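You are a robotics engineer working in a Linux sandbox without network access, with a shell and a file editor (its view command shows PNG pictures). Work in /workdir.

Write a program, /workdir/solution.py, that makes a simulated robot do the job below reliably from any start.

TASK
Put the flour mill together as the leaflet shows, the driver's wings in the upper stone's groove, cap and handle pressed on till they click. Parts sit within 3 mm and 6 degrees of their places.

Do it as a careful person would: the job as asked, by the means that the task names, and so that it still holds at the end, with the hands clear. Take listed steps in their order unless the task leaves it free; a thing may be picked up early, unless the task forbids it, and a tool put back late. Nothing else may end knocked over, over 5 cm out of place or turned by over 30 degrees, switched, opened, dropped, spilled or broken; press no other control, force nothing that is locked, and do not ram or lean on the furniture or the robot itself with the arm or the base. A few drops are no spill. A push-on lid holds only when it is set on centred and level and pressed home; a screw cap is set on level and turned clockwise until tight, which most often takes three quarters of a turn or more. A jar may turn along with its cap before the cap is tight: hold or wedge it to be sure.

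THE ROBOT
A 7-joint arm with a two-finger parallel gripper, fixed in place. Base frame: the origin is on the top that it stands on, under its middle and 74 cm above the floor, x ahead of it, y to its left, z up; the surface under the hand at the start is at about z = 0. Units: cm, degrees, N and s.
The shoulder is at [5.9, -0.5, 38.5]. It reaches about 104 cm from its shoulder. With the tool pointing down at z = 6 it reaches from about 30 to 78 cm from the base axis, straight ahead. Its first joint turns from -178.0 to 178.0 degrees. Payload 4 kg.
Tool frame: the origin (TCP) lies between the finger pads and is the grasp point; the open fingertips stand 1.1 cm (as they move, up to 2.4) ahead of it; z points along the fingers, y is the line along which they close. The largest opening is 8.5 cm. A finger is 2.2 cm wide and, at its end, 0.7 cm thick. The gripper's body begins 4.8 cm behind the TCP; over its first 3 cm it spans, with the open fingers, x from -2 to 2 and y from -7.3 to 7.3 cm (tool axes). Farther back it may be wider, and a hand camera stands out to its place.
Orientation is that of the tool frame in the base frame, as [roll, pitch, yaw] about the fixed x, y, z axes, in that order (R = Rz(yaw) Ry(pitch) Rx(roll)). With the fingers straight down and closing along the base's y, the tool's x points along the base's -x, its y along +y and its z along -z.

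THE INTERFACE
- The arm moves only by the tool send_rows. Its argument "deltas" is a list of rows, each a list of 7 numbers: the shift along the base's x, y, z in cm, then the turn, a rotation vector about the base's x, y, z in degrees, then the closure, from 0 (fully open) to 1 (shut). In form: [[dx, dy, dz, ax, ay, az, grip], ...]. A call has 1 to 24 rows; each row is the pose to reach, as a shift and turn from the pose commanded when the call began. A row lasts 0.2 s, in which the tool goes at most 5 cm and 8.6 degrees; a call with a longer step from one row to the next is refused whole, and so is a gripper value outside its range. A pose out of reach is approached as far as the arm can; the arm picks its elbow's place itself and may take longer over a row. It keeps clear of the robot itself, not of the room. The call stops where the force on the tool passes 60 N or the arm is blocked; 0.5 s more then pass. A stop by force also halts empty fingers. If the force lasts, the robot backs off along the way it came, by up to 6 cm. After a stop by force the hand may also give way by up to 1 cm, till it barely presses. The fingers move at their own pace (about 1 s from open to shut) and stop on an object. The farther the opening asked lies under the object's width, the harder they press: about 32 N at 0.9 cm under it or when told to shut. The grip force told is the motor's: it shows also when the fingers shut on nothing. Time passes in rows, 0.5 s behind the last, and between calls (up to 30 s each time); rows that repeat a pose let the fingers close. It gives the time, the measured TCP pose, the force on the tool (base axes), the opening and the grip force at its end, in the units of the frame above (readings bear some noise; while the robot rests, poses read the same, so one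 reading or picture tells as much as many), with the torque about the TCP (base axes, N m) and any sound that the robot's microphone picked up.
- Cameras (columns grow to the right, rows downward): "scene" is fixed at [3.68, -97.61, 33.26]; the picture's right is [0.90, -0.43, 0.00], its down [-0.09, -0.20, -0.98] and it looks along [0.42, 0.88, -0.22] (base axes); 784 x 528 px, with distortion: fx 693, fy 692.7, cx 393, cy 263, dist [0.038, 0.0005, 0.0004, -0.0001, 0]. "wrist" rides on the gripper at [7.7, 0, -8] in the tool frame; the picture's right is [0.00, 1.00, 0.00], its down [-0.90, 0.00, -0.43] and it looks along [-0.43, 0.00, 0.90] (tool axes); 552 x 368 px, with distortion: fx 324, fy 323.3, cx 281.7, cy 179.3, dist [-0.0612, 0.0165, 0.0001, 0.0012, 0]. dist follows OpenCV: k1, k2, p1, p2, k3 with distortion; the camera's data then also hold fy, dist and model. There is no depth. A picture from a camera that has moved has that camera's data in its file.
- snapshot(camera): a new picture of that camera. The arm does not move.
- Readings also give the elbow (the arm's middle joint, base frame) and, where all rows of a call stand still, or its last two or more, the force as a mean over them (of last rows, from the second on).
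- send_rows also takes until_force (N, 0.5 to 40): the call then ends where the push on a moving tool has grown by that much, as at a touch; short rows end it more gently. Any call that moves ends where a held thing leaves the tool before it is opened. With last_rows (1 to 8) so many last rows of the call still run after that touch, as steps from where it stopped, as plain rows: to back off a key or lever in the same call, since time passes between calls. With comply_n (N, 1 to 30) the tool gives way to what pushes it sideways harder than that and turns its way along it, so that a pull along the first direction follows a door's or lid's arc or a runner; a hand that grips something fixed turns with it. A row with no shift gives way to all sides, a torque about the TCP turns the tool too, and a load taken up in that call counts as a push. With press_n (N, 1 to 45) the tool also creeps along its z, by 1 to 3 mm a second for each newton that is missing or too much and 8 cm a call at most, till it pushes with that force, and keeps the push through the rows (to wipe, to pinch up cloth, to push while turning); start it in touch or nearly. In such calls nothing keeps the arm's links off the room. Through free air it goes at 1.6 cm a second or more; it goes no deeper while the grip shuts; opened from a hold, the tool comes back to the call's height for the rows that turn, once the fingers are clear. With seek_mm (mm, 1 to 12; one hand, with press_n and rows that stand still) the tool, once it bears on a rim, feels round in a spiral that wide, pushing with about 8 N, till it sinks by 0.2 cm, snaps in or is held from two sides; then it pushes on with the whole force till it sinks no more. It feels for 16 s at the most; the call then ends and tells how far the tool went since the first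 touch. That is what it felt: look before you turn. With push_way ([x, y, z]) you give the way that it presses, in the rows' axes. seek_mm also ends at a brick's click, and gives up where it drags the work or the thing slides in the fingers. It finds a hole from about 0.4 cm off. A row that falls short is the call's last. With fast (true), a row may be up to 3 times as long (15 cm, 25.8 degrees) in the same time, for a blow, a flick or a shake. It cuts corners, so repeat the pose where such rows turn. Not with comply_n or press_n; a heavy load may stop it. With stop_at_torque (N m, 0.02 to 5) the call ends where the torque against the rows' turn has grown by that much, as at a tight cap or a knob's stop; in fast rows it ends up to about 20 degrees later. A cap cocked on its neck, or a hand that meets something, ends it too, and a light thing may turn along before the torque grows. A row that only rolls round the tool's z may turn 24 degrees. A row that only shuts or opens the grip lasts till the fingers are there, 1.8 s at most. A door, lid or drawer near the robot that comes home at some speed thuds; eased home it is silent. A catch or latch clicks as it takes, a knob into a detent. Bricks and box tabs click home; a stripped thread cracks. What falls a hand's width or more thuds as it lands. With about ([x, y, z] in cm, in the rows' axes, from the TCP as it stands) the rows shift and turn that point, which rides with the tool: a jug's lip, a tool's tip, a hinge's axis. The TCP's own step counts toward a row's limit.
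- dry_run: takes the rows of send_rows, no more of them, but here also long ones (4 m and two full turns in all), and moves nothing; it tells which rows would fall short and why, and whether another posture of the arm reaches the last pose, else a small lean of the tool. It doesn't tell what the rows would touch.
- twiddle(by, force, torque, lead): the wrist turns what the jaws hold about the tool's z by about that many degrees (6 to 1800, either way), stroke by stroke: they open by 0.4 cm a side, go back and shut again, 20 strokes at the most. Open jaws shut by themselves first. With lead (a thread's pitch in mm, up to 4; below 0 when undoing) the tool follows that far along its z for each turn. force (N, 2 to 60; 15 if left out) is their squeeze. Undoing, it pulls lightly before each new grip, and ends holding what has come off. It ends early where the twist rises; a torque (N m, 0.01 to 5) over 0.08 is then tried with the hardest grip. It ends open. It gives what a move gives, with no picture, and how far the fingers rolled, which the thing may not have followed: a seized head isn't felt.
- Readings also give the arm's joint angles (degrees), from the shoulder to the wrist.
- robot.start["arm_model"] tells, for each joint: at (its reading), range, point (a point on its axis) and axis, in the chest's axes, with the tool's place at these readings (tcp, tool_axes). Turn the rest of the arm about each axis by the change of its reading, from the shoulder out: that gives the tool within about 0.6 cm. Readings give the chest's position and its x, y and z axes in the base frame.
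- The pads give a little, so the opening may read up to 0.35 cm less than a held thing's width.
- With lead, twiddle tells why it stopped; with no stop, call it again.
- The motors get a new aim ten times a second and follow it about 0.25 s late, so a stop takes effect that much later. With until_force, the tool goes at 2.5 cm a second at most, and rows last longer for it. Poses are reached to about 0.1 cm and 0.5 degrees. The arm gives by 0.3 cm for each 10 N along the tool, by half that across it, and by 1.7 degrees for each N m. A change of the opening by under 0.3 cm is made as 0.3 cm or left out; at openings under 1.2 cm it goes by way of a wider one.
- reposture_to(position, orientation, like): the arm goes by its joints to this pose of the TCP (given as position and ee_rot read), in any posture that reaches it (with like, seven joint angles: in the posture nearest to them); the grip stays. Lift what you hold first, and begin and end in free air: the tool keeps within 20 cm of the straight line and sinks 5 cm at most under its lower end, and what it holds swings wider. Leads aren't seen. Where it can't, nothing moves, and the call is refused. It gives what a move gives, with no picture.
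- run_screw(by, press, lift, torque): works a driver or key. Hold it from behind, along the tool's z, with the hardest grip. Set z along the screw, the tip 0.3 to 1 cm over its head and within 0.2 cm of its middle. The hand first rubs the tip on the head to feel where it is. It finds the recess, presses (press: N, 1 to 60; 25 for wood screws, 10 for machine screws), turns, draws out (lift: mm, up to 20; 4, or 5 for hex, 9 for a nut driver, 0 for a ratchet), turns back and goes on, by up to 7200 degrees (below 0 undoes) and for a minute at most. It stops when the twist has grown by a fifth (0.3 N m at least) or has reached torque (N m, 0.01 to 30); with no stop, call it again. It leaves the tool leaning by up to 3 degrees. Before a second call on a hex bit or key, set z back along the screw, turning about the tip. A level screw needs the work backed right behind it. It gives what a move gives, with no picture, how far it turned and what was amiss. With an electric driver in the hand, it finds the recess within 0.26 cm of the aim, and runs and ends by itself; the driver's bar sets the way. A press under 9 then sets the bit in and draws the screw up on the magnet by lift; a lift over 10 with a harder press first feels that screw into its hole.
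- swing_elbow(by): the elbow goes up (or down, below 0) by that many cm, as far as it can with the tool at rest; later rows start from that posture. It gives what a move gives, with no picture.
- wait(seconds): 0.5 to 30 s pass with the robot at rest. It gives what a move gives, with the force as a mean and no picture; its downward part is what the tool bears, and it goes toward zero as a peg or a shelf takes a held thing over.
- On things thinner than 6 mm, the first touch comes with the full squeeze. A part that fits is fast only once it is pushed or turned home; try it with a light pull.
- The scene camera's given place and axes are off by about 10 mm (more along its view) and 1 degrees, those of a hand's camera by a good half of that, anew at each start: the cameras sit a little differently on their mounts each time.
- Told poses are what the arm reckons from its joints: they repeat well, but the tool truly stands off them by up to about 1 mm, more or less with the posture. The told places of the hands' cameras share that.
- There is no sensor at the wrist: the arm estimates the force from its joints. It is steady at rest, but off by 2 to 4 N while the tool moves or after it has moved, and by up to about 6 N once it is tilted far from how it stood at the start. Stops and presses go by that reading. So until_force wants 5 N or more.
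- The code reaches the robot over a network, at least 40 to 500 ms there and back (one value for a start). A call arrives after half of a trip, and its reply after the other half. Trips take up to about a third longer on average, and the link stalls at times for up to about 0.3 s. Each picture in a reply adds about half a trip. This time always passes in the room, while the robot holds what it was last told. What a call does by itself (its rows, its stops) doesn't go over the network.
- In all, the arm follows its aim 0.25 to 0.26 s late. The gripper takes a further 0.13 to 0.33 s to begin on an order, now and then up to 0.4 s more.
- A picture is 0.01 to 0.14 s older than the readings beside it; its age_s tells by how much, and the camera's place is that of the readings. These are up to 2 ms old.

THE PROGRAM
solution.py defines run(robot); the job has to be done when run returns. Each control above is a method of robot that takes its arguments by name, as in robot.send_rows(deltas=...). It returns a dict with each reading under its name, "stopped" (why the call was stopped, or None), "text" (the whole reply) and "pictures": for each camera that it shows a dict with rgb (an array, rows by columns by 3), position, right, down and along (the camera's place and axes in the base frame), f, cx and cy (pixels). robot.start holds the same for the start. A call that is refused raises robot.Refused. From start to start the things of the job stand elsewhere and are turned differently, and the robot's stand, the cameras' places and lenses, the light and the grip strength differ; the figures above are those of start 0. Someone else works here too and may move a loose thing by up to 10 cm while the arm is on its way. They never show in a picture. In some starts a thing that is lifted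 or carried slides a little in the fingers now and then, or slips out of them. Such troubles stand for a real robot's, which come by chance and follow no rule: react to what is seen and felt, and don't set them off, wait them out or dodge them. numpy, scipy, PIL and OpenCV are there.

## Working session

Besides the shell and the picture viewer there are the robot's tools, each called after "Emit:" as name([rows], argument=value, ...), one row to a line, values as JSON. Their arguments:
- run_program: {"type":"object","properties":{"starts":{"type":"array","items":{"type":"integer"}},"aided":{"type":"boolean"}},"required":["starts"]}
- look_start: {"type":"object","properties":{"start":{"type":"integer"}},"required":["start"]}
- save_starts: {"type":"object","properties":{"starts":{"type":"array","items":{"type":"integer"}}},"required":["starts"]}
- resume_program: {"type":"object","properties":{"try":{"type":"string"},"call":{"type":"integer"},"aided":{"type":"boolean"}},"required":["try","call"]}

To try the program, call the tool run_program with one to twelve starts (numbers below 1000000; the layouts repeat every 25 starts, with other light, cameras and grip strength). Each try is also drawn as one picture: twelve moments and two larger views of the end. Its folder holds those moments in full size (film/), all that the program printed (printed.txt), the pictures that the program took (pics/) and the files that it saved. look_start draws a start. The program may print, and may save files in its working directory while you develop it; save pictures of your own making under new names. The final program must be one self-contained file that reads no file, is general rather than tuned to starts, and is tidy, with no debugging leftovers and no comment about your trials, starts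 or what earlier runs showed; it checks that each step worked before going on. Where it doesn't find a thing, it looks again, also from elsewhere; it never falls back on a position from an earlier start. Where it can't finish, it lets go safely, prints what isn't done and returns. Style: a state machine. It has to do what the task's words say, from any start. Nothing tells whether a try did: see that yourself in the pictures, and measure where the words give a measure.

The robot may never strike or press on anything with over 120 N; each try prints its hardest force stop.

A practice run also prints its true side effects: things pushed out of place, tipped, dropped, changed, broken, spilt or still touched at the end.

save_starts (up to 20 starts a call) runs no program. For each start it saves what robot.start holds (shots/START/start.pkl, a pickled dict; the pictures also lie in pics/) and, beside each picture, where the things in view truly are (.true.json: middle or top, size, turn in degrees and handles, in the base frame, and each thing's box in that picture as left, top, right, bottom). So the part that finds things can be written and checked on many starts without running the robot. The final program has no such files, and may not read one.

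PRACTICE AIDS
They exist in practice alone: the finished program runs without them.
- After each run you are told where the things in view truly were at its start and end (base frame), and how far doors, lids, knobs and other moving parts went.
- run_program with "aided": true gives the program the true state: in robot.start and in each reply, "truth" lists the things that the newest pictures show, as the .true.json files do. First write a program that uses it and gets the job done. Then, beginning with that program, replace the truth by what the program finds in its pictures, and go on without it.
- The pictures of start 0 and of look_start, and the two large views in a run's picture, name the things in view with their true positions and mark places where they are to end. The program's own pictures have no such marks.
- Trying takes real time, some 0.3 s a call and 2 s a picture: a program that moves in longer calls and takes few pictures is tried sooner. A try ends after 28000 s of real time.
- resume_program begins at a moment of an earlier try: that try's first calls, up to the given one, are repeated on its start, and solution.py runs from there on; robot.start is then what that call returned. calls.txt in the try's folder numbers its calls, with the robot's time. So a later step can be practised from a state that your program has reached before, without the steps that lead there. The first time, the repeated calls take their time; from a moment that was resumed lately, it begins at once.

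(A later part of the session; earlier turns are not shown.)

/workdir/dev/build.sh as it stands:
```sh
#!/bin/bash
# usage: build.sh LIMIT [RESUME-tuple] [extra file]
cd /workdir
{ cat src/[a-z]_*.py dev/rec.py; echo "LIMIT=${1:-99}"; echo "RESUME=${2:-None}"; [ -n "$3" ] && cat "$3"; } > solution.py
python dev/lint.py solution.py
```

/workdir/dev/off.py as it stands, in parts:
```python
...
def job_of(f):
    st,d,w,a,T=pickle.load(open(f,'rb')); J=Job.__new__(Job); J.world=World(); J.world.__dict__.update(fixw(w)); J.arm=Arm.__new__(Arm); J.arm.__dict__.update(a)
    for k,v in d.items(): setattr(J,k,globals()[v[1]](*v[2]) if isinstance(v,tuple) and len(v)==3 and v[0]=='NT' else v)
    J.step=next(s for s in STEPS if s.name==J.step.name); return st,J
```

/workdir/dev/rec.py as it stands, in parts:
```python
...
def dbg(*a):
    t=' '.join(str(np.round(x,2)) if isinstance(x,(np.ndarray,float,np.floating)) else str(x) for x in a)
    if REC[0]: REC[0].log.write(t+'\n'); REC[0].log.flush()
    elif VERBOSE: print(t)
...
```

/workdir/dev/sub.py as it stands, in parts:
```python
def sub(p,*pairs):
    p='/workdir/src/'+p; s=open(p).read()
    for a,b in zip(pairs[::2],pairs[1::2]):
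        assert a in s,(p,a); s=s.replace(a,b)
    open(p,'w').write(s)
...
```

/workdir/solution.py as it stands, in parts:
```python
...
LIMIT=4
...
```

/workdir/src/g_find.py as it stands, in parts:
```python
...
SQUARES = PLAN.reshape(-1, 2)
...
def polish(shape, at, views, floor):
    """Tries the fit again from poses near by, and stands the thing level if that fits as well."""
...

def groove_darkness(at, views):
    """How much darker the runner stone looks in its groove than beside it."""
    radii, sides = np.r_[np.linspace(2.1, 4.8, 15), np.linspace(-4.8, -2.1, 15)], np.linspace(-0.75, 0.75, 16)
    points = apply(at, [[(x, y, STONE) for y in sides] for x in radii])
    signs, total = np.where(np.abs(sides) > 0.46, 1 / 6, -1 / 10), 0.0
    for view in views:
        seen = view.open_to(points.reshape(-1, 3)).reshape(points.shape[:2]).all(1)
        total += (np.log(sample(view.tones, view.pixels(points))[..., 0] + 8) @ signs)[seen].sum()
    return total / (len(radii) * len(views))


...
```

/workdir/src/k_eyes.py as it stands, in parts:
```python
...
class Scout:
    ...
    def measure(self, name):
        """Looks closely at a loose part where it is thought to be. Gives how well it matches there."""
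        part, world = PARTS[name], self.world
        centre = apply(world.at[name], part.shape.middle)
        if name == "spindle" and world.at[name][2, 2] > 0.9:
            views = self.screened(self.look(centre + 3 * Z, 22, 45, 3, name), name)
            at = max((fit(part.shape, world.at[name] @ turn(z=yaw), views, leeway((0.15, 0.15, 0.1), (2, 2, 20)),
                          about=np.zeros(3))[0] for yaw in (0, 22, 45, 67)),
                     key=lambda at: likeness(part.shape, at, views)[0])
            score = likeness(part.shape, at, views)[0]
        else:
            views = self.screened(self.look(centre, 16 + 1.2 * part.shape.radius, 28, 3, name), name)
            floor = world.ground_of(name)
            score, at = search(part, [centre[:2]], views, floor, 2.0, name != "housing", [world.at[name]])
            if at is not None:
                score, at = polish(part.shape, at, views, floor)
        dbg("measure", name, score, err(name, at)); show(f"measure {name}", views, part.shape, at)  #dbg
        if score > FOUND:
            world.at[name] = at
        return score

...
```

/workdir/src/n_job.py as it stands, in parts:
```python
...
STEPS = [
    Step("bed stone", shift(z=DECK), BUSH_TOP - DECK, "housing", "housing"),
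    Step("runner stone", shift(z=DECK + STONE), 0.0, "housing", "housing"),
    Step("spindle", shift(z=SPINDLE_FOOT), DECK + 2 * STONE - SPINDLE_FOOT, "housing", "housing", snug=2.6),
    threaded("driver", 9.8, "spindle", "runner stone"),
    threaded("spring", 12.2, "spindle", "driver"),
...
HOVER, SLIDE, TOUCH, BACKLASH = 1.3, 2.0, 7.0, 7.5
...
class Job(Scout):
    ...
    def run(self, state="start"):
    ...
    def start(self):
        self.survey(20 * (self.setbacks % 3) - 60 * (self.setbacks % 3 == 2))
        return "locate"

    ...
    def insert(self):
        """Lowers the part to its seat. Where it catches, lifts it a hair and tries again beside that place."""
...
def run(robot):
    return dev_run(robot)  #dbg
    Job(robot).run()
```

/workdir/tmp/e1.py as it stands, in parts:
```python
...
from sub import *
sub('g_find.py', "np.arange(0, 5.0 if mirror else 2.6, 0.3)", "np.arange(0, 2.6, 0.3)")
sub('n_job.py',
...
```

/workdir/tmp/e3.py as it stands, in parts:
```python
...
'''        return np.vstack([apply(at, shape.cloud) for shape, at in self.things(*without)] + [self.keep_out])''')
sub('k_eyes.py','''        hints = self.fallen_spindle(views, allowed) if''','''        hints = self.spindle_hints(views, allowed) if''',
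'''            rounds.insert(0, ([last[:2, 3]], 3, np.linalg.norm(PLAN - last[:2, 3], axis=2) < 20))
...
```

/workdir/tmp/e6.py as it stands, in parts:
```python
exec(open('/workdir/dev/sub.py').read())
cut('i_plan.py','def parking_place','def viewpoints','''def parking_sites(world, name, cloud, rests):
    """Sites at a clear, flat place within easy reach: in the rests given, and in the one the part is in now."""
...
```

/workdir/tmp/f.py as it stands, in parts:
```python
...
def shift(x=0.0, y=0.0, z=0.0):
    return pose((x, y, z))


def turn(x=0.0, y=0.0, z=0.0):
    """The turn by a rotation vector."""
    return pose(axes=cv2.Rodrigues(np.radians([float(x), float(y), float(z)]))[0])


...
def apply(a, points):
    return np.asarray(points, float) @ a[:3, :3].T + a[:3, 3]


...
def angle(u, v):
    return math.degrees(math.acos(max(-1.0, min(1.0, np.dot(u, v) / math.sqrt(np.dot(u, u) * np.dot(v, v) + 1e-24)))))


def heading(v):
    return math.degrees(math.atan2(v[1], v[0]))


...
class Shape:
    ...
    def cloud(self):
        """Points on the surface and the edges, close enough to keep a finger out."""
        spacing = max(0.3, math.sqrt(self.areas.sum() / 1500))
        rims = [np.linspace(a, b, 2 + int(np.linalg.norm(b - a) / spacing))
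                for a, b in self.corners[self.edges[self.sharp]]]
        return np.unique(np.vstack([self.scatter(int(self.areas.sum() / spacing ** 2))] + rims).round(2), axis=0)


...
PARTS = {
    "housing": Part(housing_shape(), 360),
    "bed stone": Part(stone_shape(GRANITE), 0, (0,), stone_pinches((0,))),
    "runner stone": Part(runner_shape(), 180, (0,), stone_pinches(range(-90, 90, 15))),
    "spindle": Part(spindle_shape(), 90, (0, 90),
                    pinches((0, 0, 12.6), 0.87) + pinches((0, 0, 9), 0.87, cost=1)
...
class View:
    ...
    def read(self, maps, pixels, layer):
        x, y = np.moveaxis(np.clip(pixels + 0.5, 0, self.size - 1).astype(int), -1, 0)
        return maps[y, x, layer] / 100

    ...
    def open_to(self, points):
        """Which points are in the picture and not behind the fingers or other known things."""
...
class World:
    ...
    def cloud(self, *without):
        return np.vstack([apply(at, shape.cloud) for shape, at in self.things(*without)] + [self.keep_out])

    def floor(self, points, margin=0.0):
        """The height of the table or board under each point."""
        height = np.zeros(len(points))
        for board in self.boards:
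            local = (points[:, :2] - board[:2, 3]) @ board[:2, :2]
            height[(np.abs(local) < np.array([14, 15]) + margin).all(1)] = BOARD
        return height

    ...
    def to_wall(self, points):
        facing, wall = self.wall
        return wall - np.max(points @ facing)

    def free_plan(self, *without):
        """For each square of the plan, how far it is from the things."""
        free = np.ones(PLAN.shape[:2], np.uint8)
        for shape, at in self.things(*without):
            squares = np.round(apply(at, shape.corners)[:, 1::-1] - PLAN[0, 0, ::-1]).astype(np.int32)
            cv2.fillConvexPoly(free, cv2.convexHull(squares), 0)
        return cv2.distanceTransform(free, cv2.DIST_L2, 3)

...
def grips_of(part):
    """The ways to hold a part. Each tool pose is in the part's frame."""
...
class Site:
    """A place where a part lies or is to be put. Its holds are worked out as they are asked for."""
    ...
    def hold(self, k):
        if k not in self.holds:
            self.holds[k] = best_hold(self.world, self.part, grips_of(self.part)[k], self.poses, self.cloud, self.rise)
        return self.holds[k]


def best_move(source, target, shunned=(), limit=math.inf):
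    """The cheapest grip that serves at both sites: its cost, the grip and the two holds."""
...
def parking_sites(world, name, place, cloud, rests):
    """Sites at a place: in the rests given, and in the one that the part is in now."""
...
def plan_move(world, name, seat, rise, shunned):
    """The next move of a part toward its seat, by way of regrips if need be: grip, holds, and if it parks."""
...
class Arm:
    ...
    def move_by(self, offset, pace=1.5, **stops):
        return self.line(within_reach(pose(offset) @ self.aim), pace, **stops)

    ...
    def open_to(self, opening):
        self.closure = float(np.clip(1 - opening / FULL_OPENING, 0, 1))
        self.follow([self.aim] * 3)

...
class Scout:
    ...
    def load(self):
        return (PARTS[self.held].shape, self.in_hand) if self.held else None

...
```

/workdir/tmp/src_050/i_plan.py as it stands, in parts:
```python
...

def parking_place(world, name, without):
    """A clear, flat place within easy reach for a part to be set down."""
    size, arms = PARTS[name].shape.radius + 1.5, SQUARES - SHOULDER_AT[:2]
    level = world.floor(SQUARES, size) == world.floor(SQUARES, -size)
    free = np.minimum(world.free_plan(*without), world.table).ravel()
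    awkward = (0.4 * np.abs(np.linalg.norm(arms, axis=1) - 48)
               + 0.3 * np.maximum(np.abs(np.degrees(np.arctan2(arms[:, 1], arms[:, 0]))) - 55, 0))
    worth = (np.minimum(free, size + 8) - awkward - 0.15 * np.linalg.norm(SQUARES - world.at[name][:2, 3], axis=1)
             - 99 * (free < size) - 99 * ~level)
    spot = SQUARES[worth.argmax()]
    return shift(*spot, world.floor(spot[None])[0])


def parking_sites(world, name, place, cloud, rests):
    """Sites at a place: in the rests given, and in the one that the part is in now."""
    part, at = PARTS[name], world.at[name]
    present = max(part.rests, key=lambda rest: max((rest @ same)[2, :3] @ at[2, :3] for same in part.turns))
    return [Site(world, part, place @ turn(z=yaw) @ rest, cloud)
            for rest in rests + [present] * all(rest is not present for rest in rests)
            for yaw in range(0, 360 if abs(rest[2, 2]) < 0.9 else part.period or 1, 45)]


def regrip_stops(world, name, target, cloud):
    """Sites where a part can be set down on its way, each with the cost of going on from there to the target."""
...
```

View /workdir/runs/053_start118/film.png

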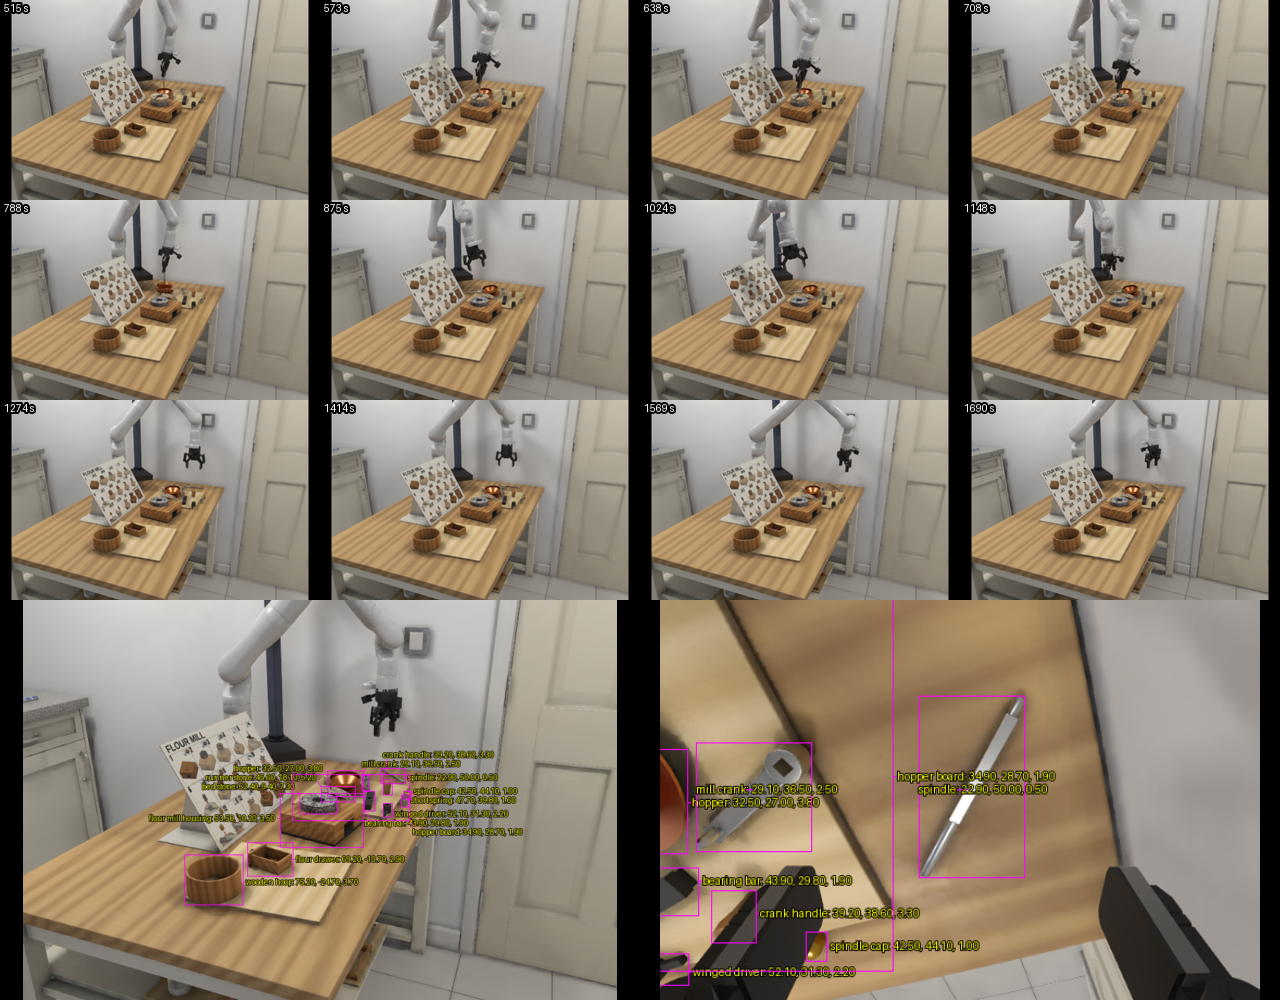

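```bash
cd /workdir && cat > dev/t74.py <<'EOF'
# why no plan for a lying spindle
exec(open('dev/off.py').read()); exec(open('src/n_job.py').read()); VERBOSE=False
import time
for ck in map(int,sys.argv[2:]):
    st,J=job_of(f'runs/{sys.argv[1]}/ck{ck:04d}.pkl'); W=J.world; part=PARTS['spindle']; at=W.at['spindle']; cloud=W.cloud('spindle')
    seat=W.at['housing']@STEPS[2].seat
    src=Site(W,part,at,cloud); tgt=Site(W,part,seat,cloud,STEPS[2].entry+HOVER); G=grips_of(part)
    print(ck,st,'mid',apply(at,part.shape.middle).round(2),'axis',at[:3,2].round(2),'roll',at[2,:2].round(2),'low',apply(at,part.shape.corners)[:,2].min().round(2),'wall',W.to_wall(apply(at,part.shape.corners)).round(1))
    ok=[(k,src.hold(k).cost,tgt.hold(k).cost) for k in range(len(G))]
    print('  src ok',[(k,round(angle(G[k].tool[:3,2],-Z)),round(a,1),round(b,1)) for k,a,b in ok if a<99])
    print('  tgt ok',[(k,round(angle(G[k].tool[:3,2],-Z)),round(b,1)) for k,a,b in ok if b<99 and G[k].cost==3.5])
    t=time.time(); m=plan_move(W,'spindle',seat,STEPS[2].entry+HOVER,[]); print('  plan',m and (round(angle(m[0].tool[:3,2],-Z)),m[1].cost,m[2].cost,m[3]),round(time.time()-t))
EOF
python dev/t74.py 053_start118 555 596 639 660 713 728 2>&1 | cut -c1-420; sed -n 1,150p src/f_kin.py
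```

```text
555 pick mid [23.12 18.45  1.77] axis [-0.52 -0.84 -0.18] roll [-0.34  0.92] low 0.06 wall 33.1
  src ok [(354, 110, np.float64(2.1), inf), (360, 110, np.float64(2.1), inf), (550, 110, np.float64(2.1), inf), (556, 110, np.float64(2.1), inf), (602, 110, np.float64(1.1), inf), (605, 120, np.float64(0.7), inf), (614, 120, np.float64(0.7), inf), (617, 110, np.float64(1.1), inf)]
  tgt ok [(592, 40, 1.0), (593, 40, np.float64(1.3)), (594, 50, 1.6), (595, 50, np.float64(2.0)), (596, 60, np.float64(2.2)), (597, 60, np.float64(2.7)), (598, 70, np.float64(3.1)), (621, 70, np.float64(3.1)), (622, 60, np.float64(2.7)), (623, 60, np.float64(2.2)), (624, 50, np.float64(2.0)), (625, 50, 1.6), (626, 40, np.float64(1.3)), (627, 40, 1.0)]
  plan (110, np.float64(1.1004995233813695), np.float64(6.776172769661496), True) 3
596 pick mid [21.99 49.07  0.42] axis [ 0.7   0.72 -0.01] roll [-1.   -0.01] low -0.1 wall 9.7
  src ok [(602, 110, np.float64(7.7), inf), (603, 110, np.float64(7.7), inf), (616, 110, np.float64(7.7), inf), (617, 110, np.float64(7.7), inf)]
  tgt ok [(592, 40, 1.0), (593, 40, np.float64(1.3)), (594, 50, 1.6), (595, 50, np.float64(2.0)), (596, 60, np.float64(2.2)), (597, 60, np.float64(2.7)), (598, 70, np.float64(3.1)), (621, 70, np.float64(3.1)), (622, 60, np.float64(2.7)), (623, 60, np.float64(2.2)), (624, 50, np.float64(2.0)), (625, 50, 1.6), (626, 40, np.float64(1.3)), (627, 40, 1.0)]
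  plan (110, np.float64(7.676054704266452), np.float64(7.137906947167011), True) 3
639 locate mid [18.86 47.02  0.44] axis [ 0.7   0.71 -0.01] roll [-0.07  1.  ] low -0.1 wall 9.5
  src ok []
  tgt ok [(592, 40, 1.0), (593, 40, np.float64(1.3)), (594, 50, 1.6), (595, 50, np.float64(2.0)), (596, 60, np.float64(2.2)), (597, 60, np.float64(2.7)), (598, 70, np.float64(3.1)), (621, 70, np.float64(3.1)), (622, 60, np.float64(2.7)), (623, 60, np.float64(2.2)), (624, 50, np.float64(2.0)), (625, 50, 1.6), (626, 40, np.float64(1.3)), (627, 40, 1.0)]
  plan None 3
660 pick mid [18.68 46.85  0.52] axis [-0.71 -0.71  0.  ] roll [0.04 1.  ] low 0.04 wall 9.5
  src ok [(49, 90, np.float64(4.3), inf), (55, 90, np.float64(4.1), inf), (265, 90, np.float64(4.1), inf), (271, 90, np.float64(4.3), inf), (379, 90, np.float64(4.0), inf), (385, 90, np.float64(3.7), inf), (527, 90, np.float64(3.7), inf), (533, 90, np.float64(4.0), inf), (600, 90, np.float64(3.5), inf), (601, 90, np.float64(3.7), inf), (602, 110, np.float64(3.2), inf), (603, 110, np.float64(4.1), inf), (604, 120, np.
  tgt ok [(592, 40, 1.0), (593, 40, np.float64(1.3)), (594, 50, 1.6), (595, 50, np.float64(2.0)), (596, 60, np.float64(2.2)), (597, 60, np.float64(2.7)), (598, 70, np.float64(3.1)), (621, 70, np.float64(3.1)), (622, 60, np.float64(2.7)), (623, 60, np.float64(2.2)), (624, 50, np.float64(2.0)), (625, 50, 1.6), (626, 40, np.float64(1.3)), (627, 40, 1.0)]
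  plan (90, np.float64(3.4934560897880775), np.float64(2.742959838527567), True) 3
713 locate mid [22.88 50.21  0.4 ] axis [-1.   -0.01  0.03] roll [-0.26  0.97] low -0.28 wall 6.0
  src ok []
  tgt ok [(592, 40, 1.0), (593, 40, np.float64(1.3)), (594, 50, 1.6), (595, 50, np.float64(2.0)), (596, 60, np.float64(2.2)), (597, 60, np.float64(2.7)), (598, 70, np.float64(3.1)), (621, 70, np.float64(3.1)), (622, 60, np.float64(2.7)), (623, 60, np.float64(2.2)), (624, 50, np.float64(2.0)), (625, 50, 1.6), (626, 40, np.float64(1.3)), (627, 40, 1.0)]
  plan None 3
728 locate mid [22.86 50.21  0.45] axis [-1.   -0.01  0.02] roll [-0.24  0.97] low -0.19 wall 5.9
  src ok []
  tgt ok [(592, 40, 1.0), (593, 40, np.float64(1.3)), (594, 50, 1.6), (595, 50, np.float64(2.0)), (596, 60, np.float64(2.2)), (597, 60, np.float64(2.7)), (598, 70, np.float64(3.1)), (621, 70, np.float64(3.1)), (622, 60, np.float64(2.7)), (623, 60, np.float64(2.2)), (624, 50, np.float64(2.0)), (625, 50, 1.6), (626, 40, np.float64(1.3)), (627, 40, 1.0)]
  plan None 3


# ----------------------------------------------------------------------------
# The arm's reach and the hand's bulk
# ----------------------------------------------------------------------------

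SHOULDER_AT = np.array([6.0, 0.0, 38.48])
UPPER_ARM, FOREARM, WRIST_TO_TCP = 42.08, 31.44, 30.95
FARTHEST, NEAREST = 73.0, 25.2
FULL_OPENING = 8.52
DOWN = np.diag([1.0, -1.0, -1.0, 1.0])
JOINT_AXES = np.array([Z, Y, -Z, Y, -Z, Y, -Z])
LINKS = (0, 0, UPPER_ARM, 0, FOREARM, 0, WRIST_TO_TCP)


def spin_of(tool):
    """How far the tool is turned about its own axis from where its camera is on the far side."""
    return wrap(heading((tool[0, 0] - tool[1, 1], tool[1, 0] + tool[0, 1])) - heading(tool[:3, 3] - SHOULDER_AT))


def joints_for(tool):
    """The joint angles with the elbow up, or None out of reach."""
    wrist = tool[:3, 3] - WRIST_TO_TCP * tool[:3, 2] - SHOULDER_AT
    span = math.sqrt(wrist @ wrist)
    if not NEAREST - 0.3 < span < FARTHEST + 0.2:
        return None
    elbow = math.acos((span ** 2 - UPPER_ARM ** 2 - FOREARM ** 2) / (2 * UPPER_ARM * FOREARM))
    lean = (math.atan2(math.hypot(wrist[0], wrist[1]), wrist[2])
            - math.atan2(FOREARM * math.sin(elbow), UPPER_ARM + FOREARM * math.cos(elbow)))
    base, spin = heading(wrist), spin_of(tool)
    m = (turn(y=-math.degrees(lean + elbow)) @ turn(z=-base) @ tool)[:3, :3] * (-1, -1, 1)
    return np.array([base, math.degrees(lean), 0.0, math.degrees(elbow), -heading(m[:, 2]),
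                     angle(m[:, 2], Z), spin + wrap(-heading((-m[2, 0], m[2, 1])) - spin)])


def elbow_for(tool):
    q = joints_for(tool)
    return SHOULDER_AT if q is None else SHOULDER_AT + apply(turn(z=q[0]) @ turn(y=q[1]), Z * UPPER_ARM)


def link_ends(joints):
    frames = [pose(SHOULDER_AT)]
    for axis, length, by in zip(JOINT_AXES, LINKS, joints):
        frames.append(frames[-1] @ turn(*axis * by) @ shift(z=length))
    return np.array(frames[1:])


def elbow_path(joints, poses):
    """Where the elbow goes while the arm follows the poses with the least turning of its joints."""
    frames = link_ends(joints)
    for aim in poses:
        for _ in range(2):
            axes = np.einsum("nij,nj->ni", frames[:, :3, :3], JOINT_AXES)
            rates = np.c_[np.radians(np.cross(axes, frames[-1, :3, 3] - frames[:, :3, 3])), axes].T
            joints = joints + np.linalg.pinv(rates, 1e-3) @ change(frames[-1] @ turn(z=180), aim)
            frames = link_ends(joints)
        yield frames[3, :3, 3]


def passable(tool):
    q = joints_for(tool)
    return q is not None and abs(q[0]) < 88 and abs(q[4]) < 125 and 5 < q[5] < 118


def strain(tool):
    """How near the pose is to the arm's limits: 0 at ease, infinite beyond them."""
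    q = joints_for(tool)
    if q is None or abs(q[0]) > 82 or abs(q[4]) > 115 or not 10 < q[5] < 114 or abs(q[6]) > 168:
        return math.inf
    over = ((abs(q[0]) - 60) / 20, (28 - q[3]) / 15, (q[3] - 135) / 10, (abs(q[4]) - 70) / 40, (26 - q[5]) / 9,
            (q[5] - 102) / 12, (abs(q[6]) - 125) / 35)
    return sum(max(v, 0) ** 2 for v in over)


def stance(tool):
    """A pose as its bearing, radius and height, the tool's tilt about the radial and side axes, and its spin."""
    arm = tool[:3, 3] - SHOULDER_AT
    tilt = swing(-Z, apply(turn(z=-heading(arm)), tool[:3, 2]))
    return np.r_[heading(arm), math.hypot(*arm[:2]), tool[2, 3], rotvec(tilt)[:2], spin_of(tool)]


def from_stance(s):
    return shift(*SHOULDER_AT[:2]) @ turn(z=s[0]) @ shift(s[1], 0, s[2]) @ turn(s[3], s[4]) @ turn(z=s[5]) @ DOWN


def within_reach(tool):
    """The pose, leant about the TCP just as far as the wrist needs to get there."""
    arm = tool[:3, 3] - SHOULDER_AT
    span = np.linalg.norm(arm - WRIST_TO_TCP * tool[:3, 2])
    allowed = min(max(span, NEAREST), FARTHEST)
    if allowed == span:
        return tool
    far = np.linalg.norm(arm)
    wanted = math.acos(np.clip((far ** 2 + WRIST_TO_TCP ** 2 - allowed ** 2) / (2 * far * WRIST_TO_TCP), -1, 1))
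    by = unit(np.cross(tool[:3, 2], arm)) * (angle(tool[:3, 2], arm) - math.degrees(wanted))
    return nudged(tool, np.r_[0, 0, 0, by])


def fingertip(opening):
    """How far the fingertips stand ahead of the TCP."""
    return math.sqrt(5.715 ** 2 - (0.5 * opening - 0.6) ** 2) - 3.29


@lru_cache(256)
def finger_boxes(opening):
    """The moving part of the hand, as (low, high) corners in the tool's frame."""
    inner, tip = opening / 2, fingertip(opening)
    one = np.array([[(-1.1, inner, tip - 1.3), (1.1, inner + 0.75, tip)],
                    [(-1.1, inner, tip - 3.75), (1.1, inner + 1.3, tip - 1.3)],
                    [(-1.9, inner, tip - 5.5), (1.9, inner + 3.1, tip - 3.75)],
                    [(-1.95, inner * 0.6, -6.5), (1.95, min(inner + 2.6, 5.5), max(tip - 5.5, -4.8))],
                    [(-1.25, inner, -5.9), (1.25, min(inner + 4.2, 7.4), max(tip - 5.5, -4.8))]])
    other = one.copy()
    other[:, :, 1] = -one[:, ::-1, 1]
    return np.r_[one, other]


BODY_BOXES = np.array([[(-1.15, -3.8, -7.0), (1.15, 3.8, -4.85)],
                       [(-1.25, -7.4, -9.5), (1.25, 7.4, -5.85)],
                       [(-2.0, -4.5, -9.5), (2.0, 4.5, -6.2)],
                       [(-3.8, -4.3, -26.0), (3.8, 4.3, -7.0)],
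                       [(3.5, -1.7, -12.0), (10.2, 1.7, -6.0)],
                       [(-5.9, -2.2, -11.5), (-3.0, 2.2, -6.0)],
                       [(3.0, -5.0, -17.0), (8.6, 5.0, -10.8)],
                       [(-5.5, -6.0, -36.5), (5.5, 6.0, -22.0)]])
BOX_CORNERS = np.array([(i, j, k) for i in (0, 1) for j in (0, 1) for k in (0, 1)])


def corners_of(boxes):
    return np.where(BOX_CORNERS, boxes[:, None, 1], boxes[:, None, 0]).reshape(-1, 3)


def cloud_gap(frame, boxes, cloud, most=3.0):
    """How near boxes that ride with a frame come to a cloud of points; below zero where they take one in."""
    local = (cloud - frame[:3, 3]) @ frame[:3, :3]
    for axis in (2, 0, 1):
        along = local[:, axis]
        local = local[(along > boxes[:, 0, axis].min() - most) & (along < boxes[:, 1, axis].max() + most)]
    x, y, z = (np.maximum(boxes[:, 0, axis, None] - along, along - boxes[:, 1, axis, None])
               for axis, along in enumerate(local.T))
    inside = np.maximum(np.maximum(x, y), z).min(initial=most)
    if inside <= 0:
        return inside
    return math.sqrt((np.maximum(x, 0) ** 2 + np.maximum(y, 0) ** 2 + np.maximum(z, 0) ** 2).min(initial=most ** 2))


def hand_shape(opening):
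    boxes = finger_boxes(opening)
    parts = [box(*b.T, IRON) for b in boxes[[0, 1, 2, 5, 6, 7]] + np.array([[-0.06], [0.06]])]
    return sum(parts[1:], parts[0])
```

```bash
cd /workdir && cat dev/x_drop.py | head -40; python - <<'EOF'
import json,glob
for n in range(25):
    for f in glob.glob(f'shots/{n}/pics/*scene*.true.json'):
        d=json.load(open(f)); d=d if isinstance(d,list) else d['things']
        t={x['name']:x for x in d}
        print(n,[ (t[k]['centre'],t[k]['yaw']) if k in t else None for k in ('flour mill housing','spindle')])
EOF
```

```text
import random
STARTS={0:[45.59,14.47],1:[29.88,-29.64],2:[50.48,-19.94],3:[54.19,4.38],4:[39.75,39.48],5:[42.3,10.24],6:[50.41,-8.68],7:[50.74,-19.37],8:[54.15,-14.93],9:[27.38,35.66],10:[45.99,2.12],11:[49.54,-22.46],12:[53.87,7.32]}
def which(robot): return min(STARTS,key=lambda s:np.linalg.norm(np.array(STARTS[s])-robot.start['position'][:2]))
def let_fall(job,share):
    legs=job.way_to(within_reach(raised(job.track(job.entry+HOVER),SLIDE)@inverse(job.in_hand)))
    if legs is None: raise Setback('no clear way (lab)')
    poses=[p for a,b,bulge in legs if np.abs(b-a).max()>0.02 for p in leg(a,b,bulge,3.0)]; k=int(len(poses)*share); arm=job.arm
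    if not arm.follow(poses[:k]): return
    arm.closure=float(np.clip(1-(job.grip.width+1.5)/FULL_OPENING,0,1)); arm.follow(poses[k:k+4]); dbg('LAB fall',job.held,(arm.tool@job.in_hand)[:3,3]); arm.open_to(0)
def lab(job,seed):
    rng=random.Random(seed); job.start(); job.passed_over=('housing',); steps=STEPS[2:]+STEPS[:2]
    for step in steps[seed%3:]+steps[:seed%3]:
        job.step=step; job.shunned=[]; name=step.name
        for k in range(3):
            dbg('==','locate',name); checkpoint(job,'locate')
            try:
                how='measure' if name in job.world.at and job.measure(name) else 'find' if job.find(name) else None
                t=REC[0].truth.get(TN[name],{}); dbg('LAB',name,k,how,err(name,job.world.at.get(name)),'TRUE',t.get('centre'),t.get('tilt'))
                if not how: break
                dbg('==','plan',name); checkpoint(job,'plan'); job.plan()
                if k==2: break
                job.pick(); let_fall(job,rng.uniform(0.05,0.6))
                job.recover()
            except (Setback,job.arm.robot.Refused) as e:
                dbg('LAB !!',name,k,e); job.recover()
def run(robot):
    robot=REC[0]=Rec(robot); s=which(robot); job=Job(robot)
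    if s in LAB: lab(job,s+SEED)
    else: job.run()
0 [([51.8, -12.3, 3.5], 39.0), ([67.5, 19.4, 8.8], 45.0)]
1 [([50.2, -11.1, 3.5], 40.0), ([67.5, 19.4, 8.8], 45.0)]
2 [([53.6, -11.7, 3.5], 49.0), ([67.5, 19.4, 8.8], 45.0)]
3 [([55.7, 6.2, 3.5], 135.0), ([23.4, 17.4, 8.8], 138.0)]
4 [([57.0, 8.3, 3.5], 132.0), ([26.5, 21.6, 8.8], 135.0)]
5 [([53.0, 10.9, 3.5], 137.0), ([23.0, 25.1, 8.8], 135.0)]
6 [([53.8, 2.9, 3.5], 135.0), ([23.0, 18.0, 8.8], 135.0)]
7 [([53.3, 11.3, 3.5], 131.0), ([23.0, 25.1, 8.8], 135.0)]
8 [([58.1, 7.8, 3.5], 137.0), ([26.5, 21.6, 8.8], 135.0)]
9 [([51.2, 10.3, 3.5], 138.0), ([23.0, 25.1, 8.8], 135.0)]
10 [([52.0, -9.3, 3.5], 44.0), ([67.5, 19.4, 8.8], 45.0)]
11 [([52.4, -11.3, 3.5], 45.0), ([67.5, 19.4, 8.8], 45.0)]
12 [([52.8, 7.0, 3.5], 133.0), ([23.0, 25.1, 8.8], 135.0)]
13 [([54.6, -6.0, 3.5], 47.0), ([67.5, 26.5, 8.8], 45.0)]
16 [([55.0, -14.0, 3.5], 42.0), ([67.5, 19.4, 8.8], 45.0)]
18 [([53.4, 10.2, 3.5], 127.0), ([23.0, 25.1, 8.8], 135.0)]
19 [([45.9, -7.5, 3.5], 46.0), ([60.5, 26.5, 8.8], 45.0)]
24 [([40.0, 39.7, 3.5], -180.0), ([9.3, 29.2, 8.8], 180.0)]
```

```bash
cd /workdir && cat > tmp/e2.py <<'EOF'
import sys; sys.path.insert(0,'dev')
from sub import *
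sub('g_find.py','''def groove_darkness(at, views):''','''def laid_flat(part, at, floor):
    """The pose of a square rod, put on one of its faces if it lies level on the floor."""
    middle = apply(at, part.shape.middle)
    under = floor(middle[None], 0.0)[0]
    if abs(at[2, 2]) > 0.06 or middle[2] - under > 0.75:
        return at
    return shift(*middle[:2], under) @ turn(z=heading(at[:3, 2]) + 90) @ part.rests[1]


def groove_darkness(at, views):''')
sub('k_eyes.py','''                score, at = polish(part.shape, at, views, floor)
''','''                score, at = polish(part.shape, at, views, floor)
                at = laid_flat(part, at, floor) if name == "spindle" else at
''')
sub('i_plan.py','''    free = np.minimum(world.free_plan(*without), world.table).ravel()
    awkward = (0.4 * np.abs(np.linalg.norm(arms, axis=1) - 48)
''','''    free, (facing, wall) = np.minimum(world.free_plan(*without), world.table).ravel(), world.wall
    awkward = (0.4 * np.abs(np.linalg.norm(arms, axis=1) - 48) + 0.5 * np.maximum(SQUARES @ facing[:2] + 24 - wall, 0)
''')
EOF
cp src/i_plan.py tmp/i_plan_old.py; python tmp/e2.py && cat > dev/t75.py <<'EOF'
# old/new parking places and lying-spindle plans
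exec(open('dev/off.py').read()); exec(open('src/n_job.py').read()); VERBOSE=False
src=open('tmp/i_plan_old.py').read(); exec(src[src.index('def parking_place'):src.index('def parking_sites')].replace('parking_place','old_place'))
for d in [d for g in sys.argv[1:] for d in sorted(glob.glob('runs/'+g))]:
    for name in ('spindle','handle'):
        for f in sorted(glob.glob(d+'/ck*')):
            st,D,*_=pickle.load(open(f,'rb'))
            if st=='pick' and D['step'][2][0]==name: break
        else: continue
        st,J=job_of(f); W=J.world; a,b=old_place(W,name,[name]),parking_place(W,name,[name])
        s=f"{d[5:]} {name} old {a[:3,3]} wall {W.to_wall(a[:3,3]):.0f} new {b[:3,3]} wall {W.to_wall(b[:3,3]):.0f}"
        if name=='spindle':
            seat=W.at['housing']@STEPS[2].seat; tgt=Site(W,PARTS[name],seat,W.cloud(name),STEPS[2].entry+HOVER)
            s+=f" onward {np.round([c for c,_ in regrip_stops(W,name,tgt,W.cloud(name))],1)}"
        print(s,flush=True)
EOF
python dev/t75.py '050_start11[2-68]' '050_start12[0-2]' '048_start{75,99}' '048_start99' 2>&1 | cut -c1-220
```

```text
050_start112 spindle old [19. 46.  0.] wall 10 new [63. 23.  0.] wall 57 onward [15.7 16.1 16.2 16.5 19.3 19.6 31.4 31.4]
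050_start112 handle old [36. 39.  1.] wall 27 new [36. 39.  1.] wall 27
050_start113 spindle old [59. 43.  0.] wall 23 new [58. 42.  0.] wall 24 onward [15.7 15.7 16.  16.3 31.3 31.3 31.3 31.3]
050_start113 handle old [61. 15.  1.] wall 42 new [61. 15.  1.] wall 42
050_start114 spindle old [24. 44.  0.] wall 10 new [76. -6.  1.] wall 82 onward [15.9 16.2 16.2 17.8 18.  31.9 32.2 32.4]
050_start114 handle old [37. 37.  1.] wall 24 new [37. 37.  1.] wall 24
050_start115 spindle old [65. 37.  0.] wall 17 new [40. 41.  0.] wall 31 onward [16.3 16.4 16.4 16.8 32.  32.  32.  32. ]
050_start115 handle old [62.  6.  1.] wall 42 new [62.  6.  1.] wall 42
050_start116 spindle old [63. 38.  0.] wall 20 new [62. 35.  0.] wall 22 onward [15.7 15.7 16.5 18.1 31.3 31.3 31.3 31.3]
050_start116 handle old [62.  7.  1.] wall 41 new [62.  7.  1.] wall 41
050_start118 spindle old [22. 49.  0.] wall 11 new [ 59. -43.   0.] wall 107 onward [15.6 15.7 15.9 16.4 31.3 31.3 31.3 31.3]
050_start118 handle old [40. 35.  1.] wall 33 new [40. 35.  1.] wall 33
050_start120 spindle old [14. 48.  0.] wall 16 new [ 57. -43.   0.] wall 101 onward [15.6 15.7 16.  16.1 31.3 31.3 31.3 31.3]
050_start120 handle old [34. 38.  1.] wall 38 new [34. 38.  1.] wall 38
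050_start121 spindle old [19. 46.  0.] wall 12 new [ 57. -47.   0.] wall 110 onward [15.7 15.8 16.  16.4 31.3 31.4 31.4 31.9]
050_start121 handle old [34. 40.  1.] wall 26 new [34. 40.  1.] wall 26
050_start122 spindle old [24. 44.  0.] wall 10 new [ 57. -51.   0.] wall 99 onward [16.  16.1 31.7 32.  32.  34.4 34.4 48.9]
050_start122 handle old [36. 36.  1.] wall 24 new [36. 36.  1.] wall 24
048_start99 spindle old [30. -6.  0.] wall 48 new [30. -6.  0.] wall 48 onward [17.5 17.5 17.5 18.8 37.1 37.4 37.7  inf]
048_start99 handle old [18. 47.  1.] wall 36 new [18. 47.  1.] wall 36
```

```bash
cd /workdir && cat > dev/x_lab2.py <<'EOF'
STARTS={0:[45.59,14.47],5:[42.3,10.24],7:[50.74,-19.37],10:[45.99,2.12],12:[53.87,7.32]}
def which(robot):
    s=min(STARTS,key=lambda s:np.linalg.norm(np.array(STARTS[s])-robot.start['position'][:2]))
    return s if np.linalg.norm(np.array(STARTS[s])-robot.start['position'][:2])<0.4 else None
class Lab(Job):
    mode=None; used=0
    def locate(self):
        if self.mode in(10,12) and len(self.done)==1 and not self.used:
            self.used=1; dbg('LAB runner skipped'); self.world.keep_out=apply(self.world.at['runner stone'],PARTS['runner stone'].shape.cloud)
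            self.world.at['runner stone']=self.world.at['housing']@STEPS[1].seat; self.done.append('runner stone')
        return super().locate()
    def runner_stays(self,views):
        if self.mode==12 and self.used==1: self.used=2; dbg('LAB blind'); return True
        return super().runner_stays(views)
    def plan(self):
        nxt=super().plan()
        if self.mode in(0,5) and self.step.name=='spindle' and not self.used:
            self.used=1; w=self.world; cloud=w.cloud('spindle'); part=PARTS['spindle']; source=Site(w,part,w.at['spindle'],cloud)
            place=parking_place(w,'spindle',['spindle']); stops=[s for s in parking_sites(w,'spindle',place,cloud,part.rests[1:]) if s.at[2,2]<0.5]
            moves=sorted((best_move(source,s) for s in stops),key=score_of); moves=[m for m in moves if m[1]]
            _,self.grip,self.source,self.target=moves[0 if self.mode==0 else len(moves)//2]; self.parking=True; self.turned=np.eye(4); dbg('LAB lay down',self.target.at[:3,3])
        return nxt
    def grasp(self,above):
        super().grasp(above)
        if self.mode==7 and self.held=='spindle' and not self.used:
            self.used=1; self.arm.open_to(2.8); self.arm.move_by(Z*3.9,0.6); self.arm.open_to(0); dbg('LAB tip',self.arm.opening)
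def dev_main(robot):
    global LIMIT
    job=Lab(robot); job.mode=which(robot); dbg('LAB mode',job.mode)
    if job.mode is not None: LIMIT=5
    job.run()
EOF
dev/build.sh 99 None dev/x_lab2.py && rm -rf tmp/src_054 && cp -r src tmp/src_054
```

```text
lint done
```

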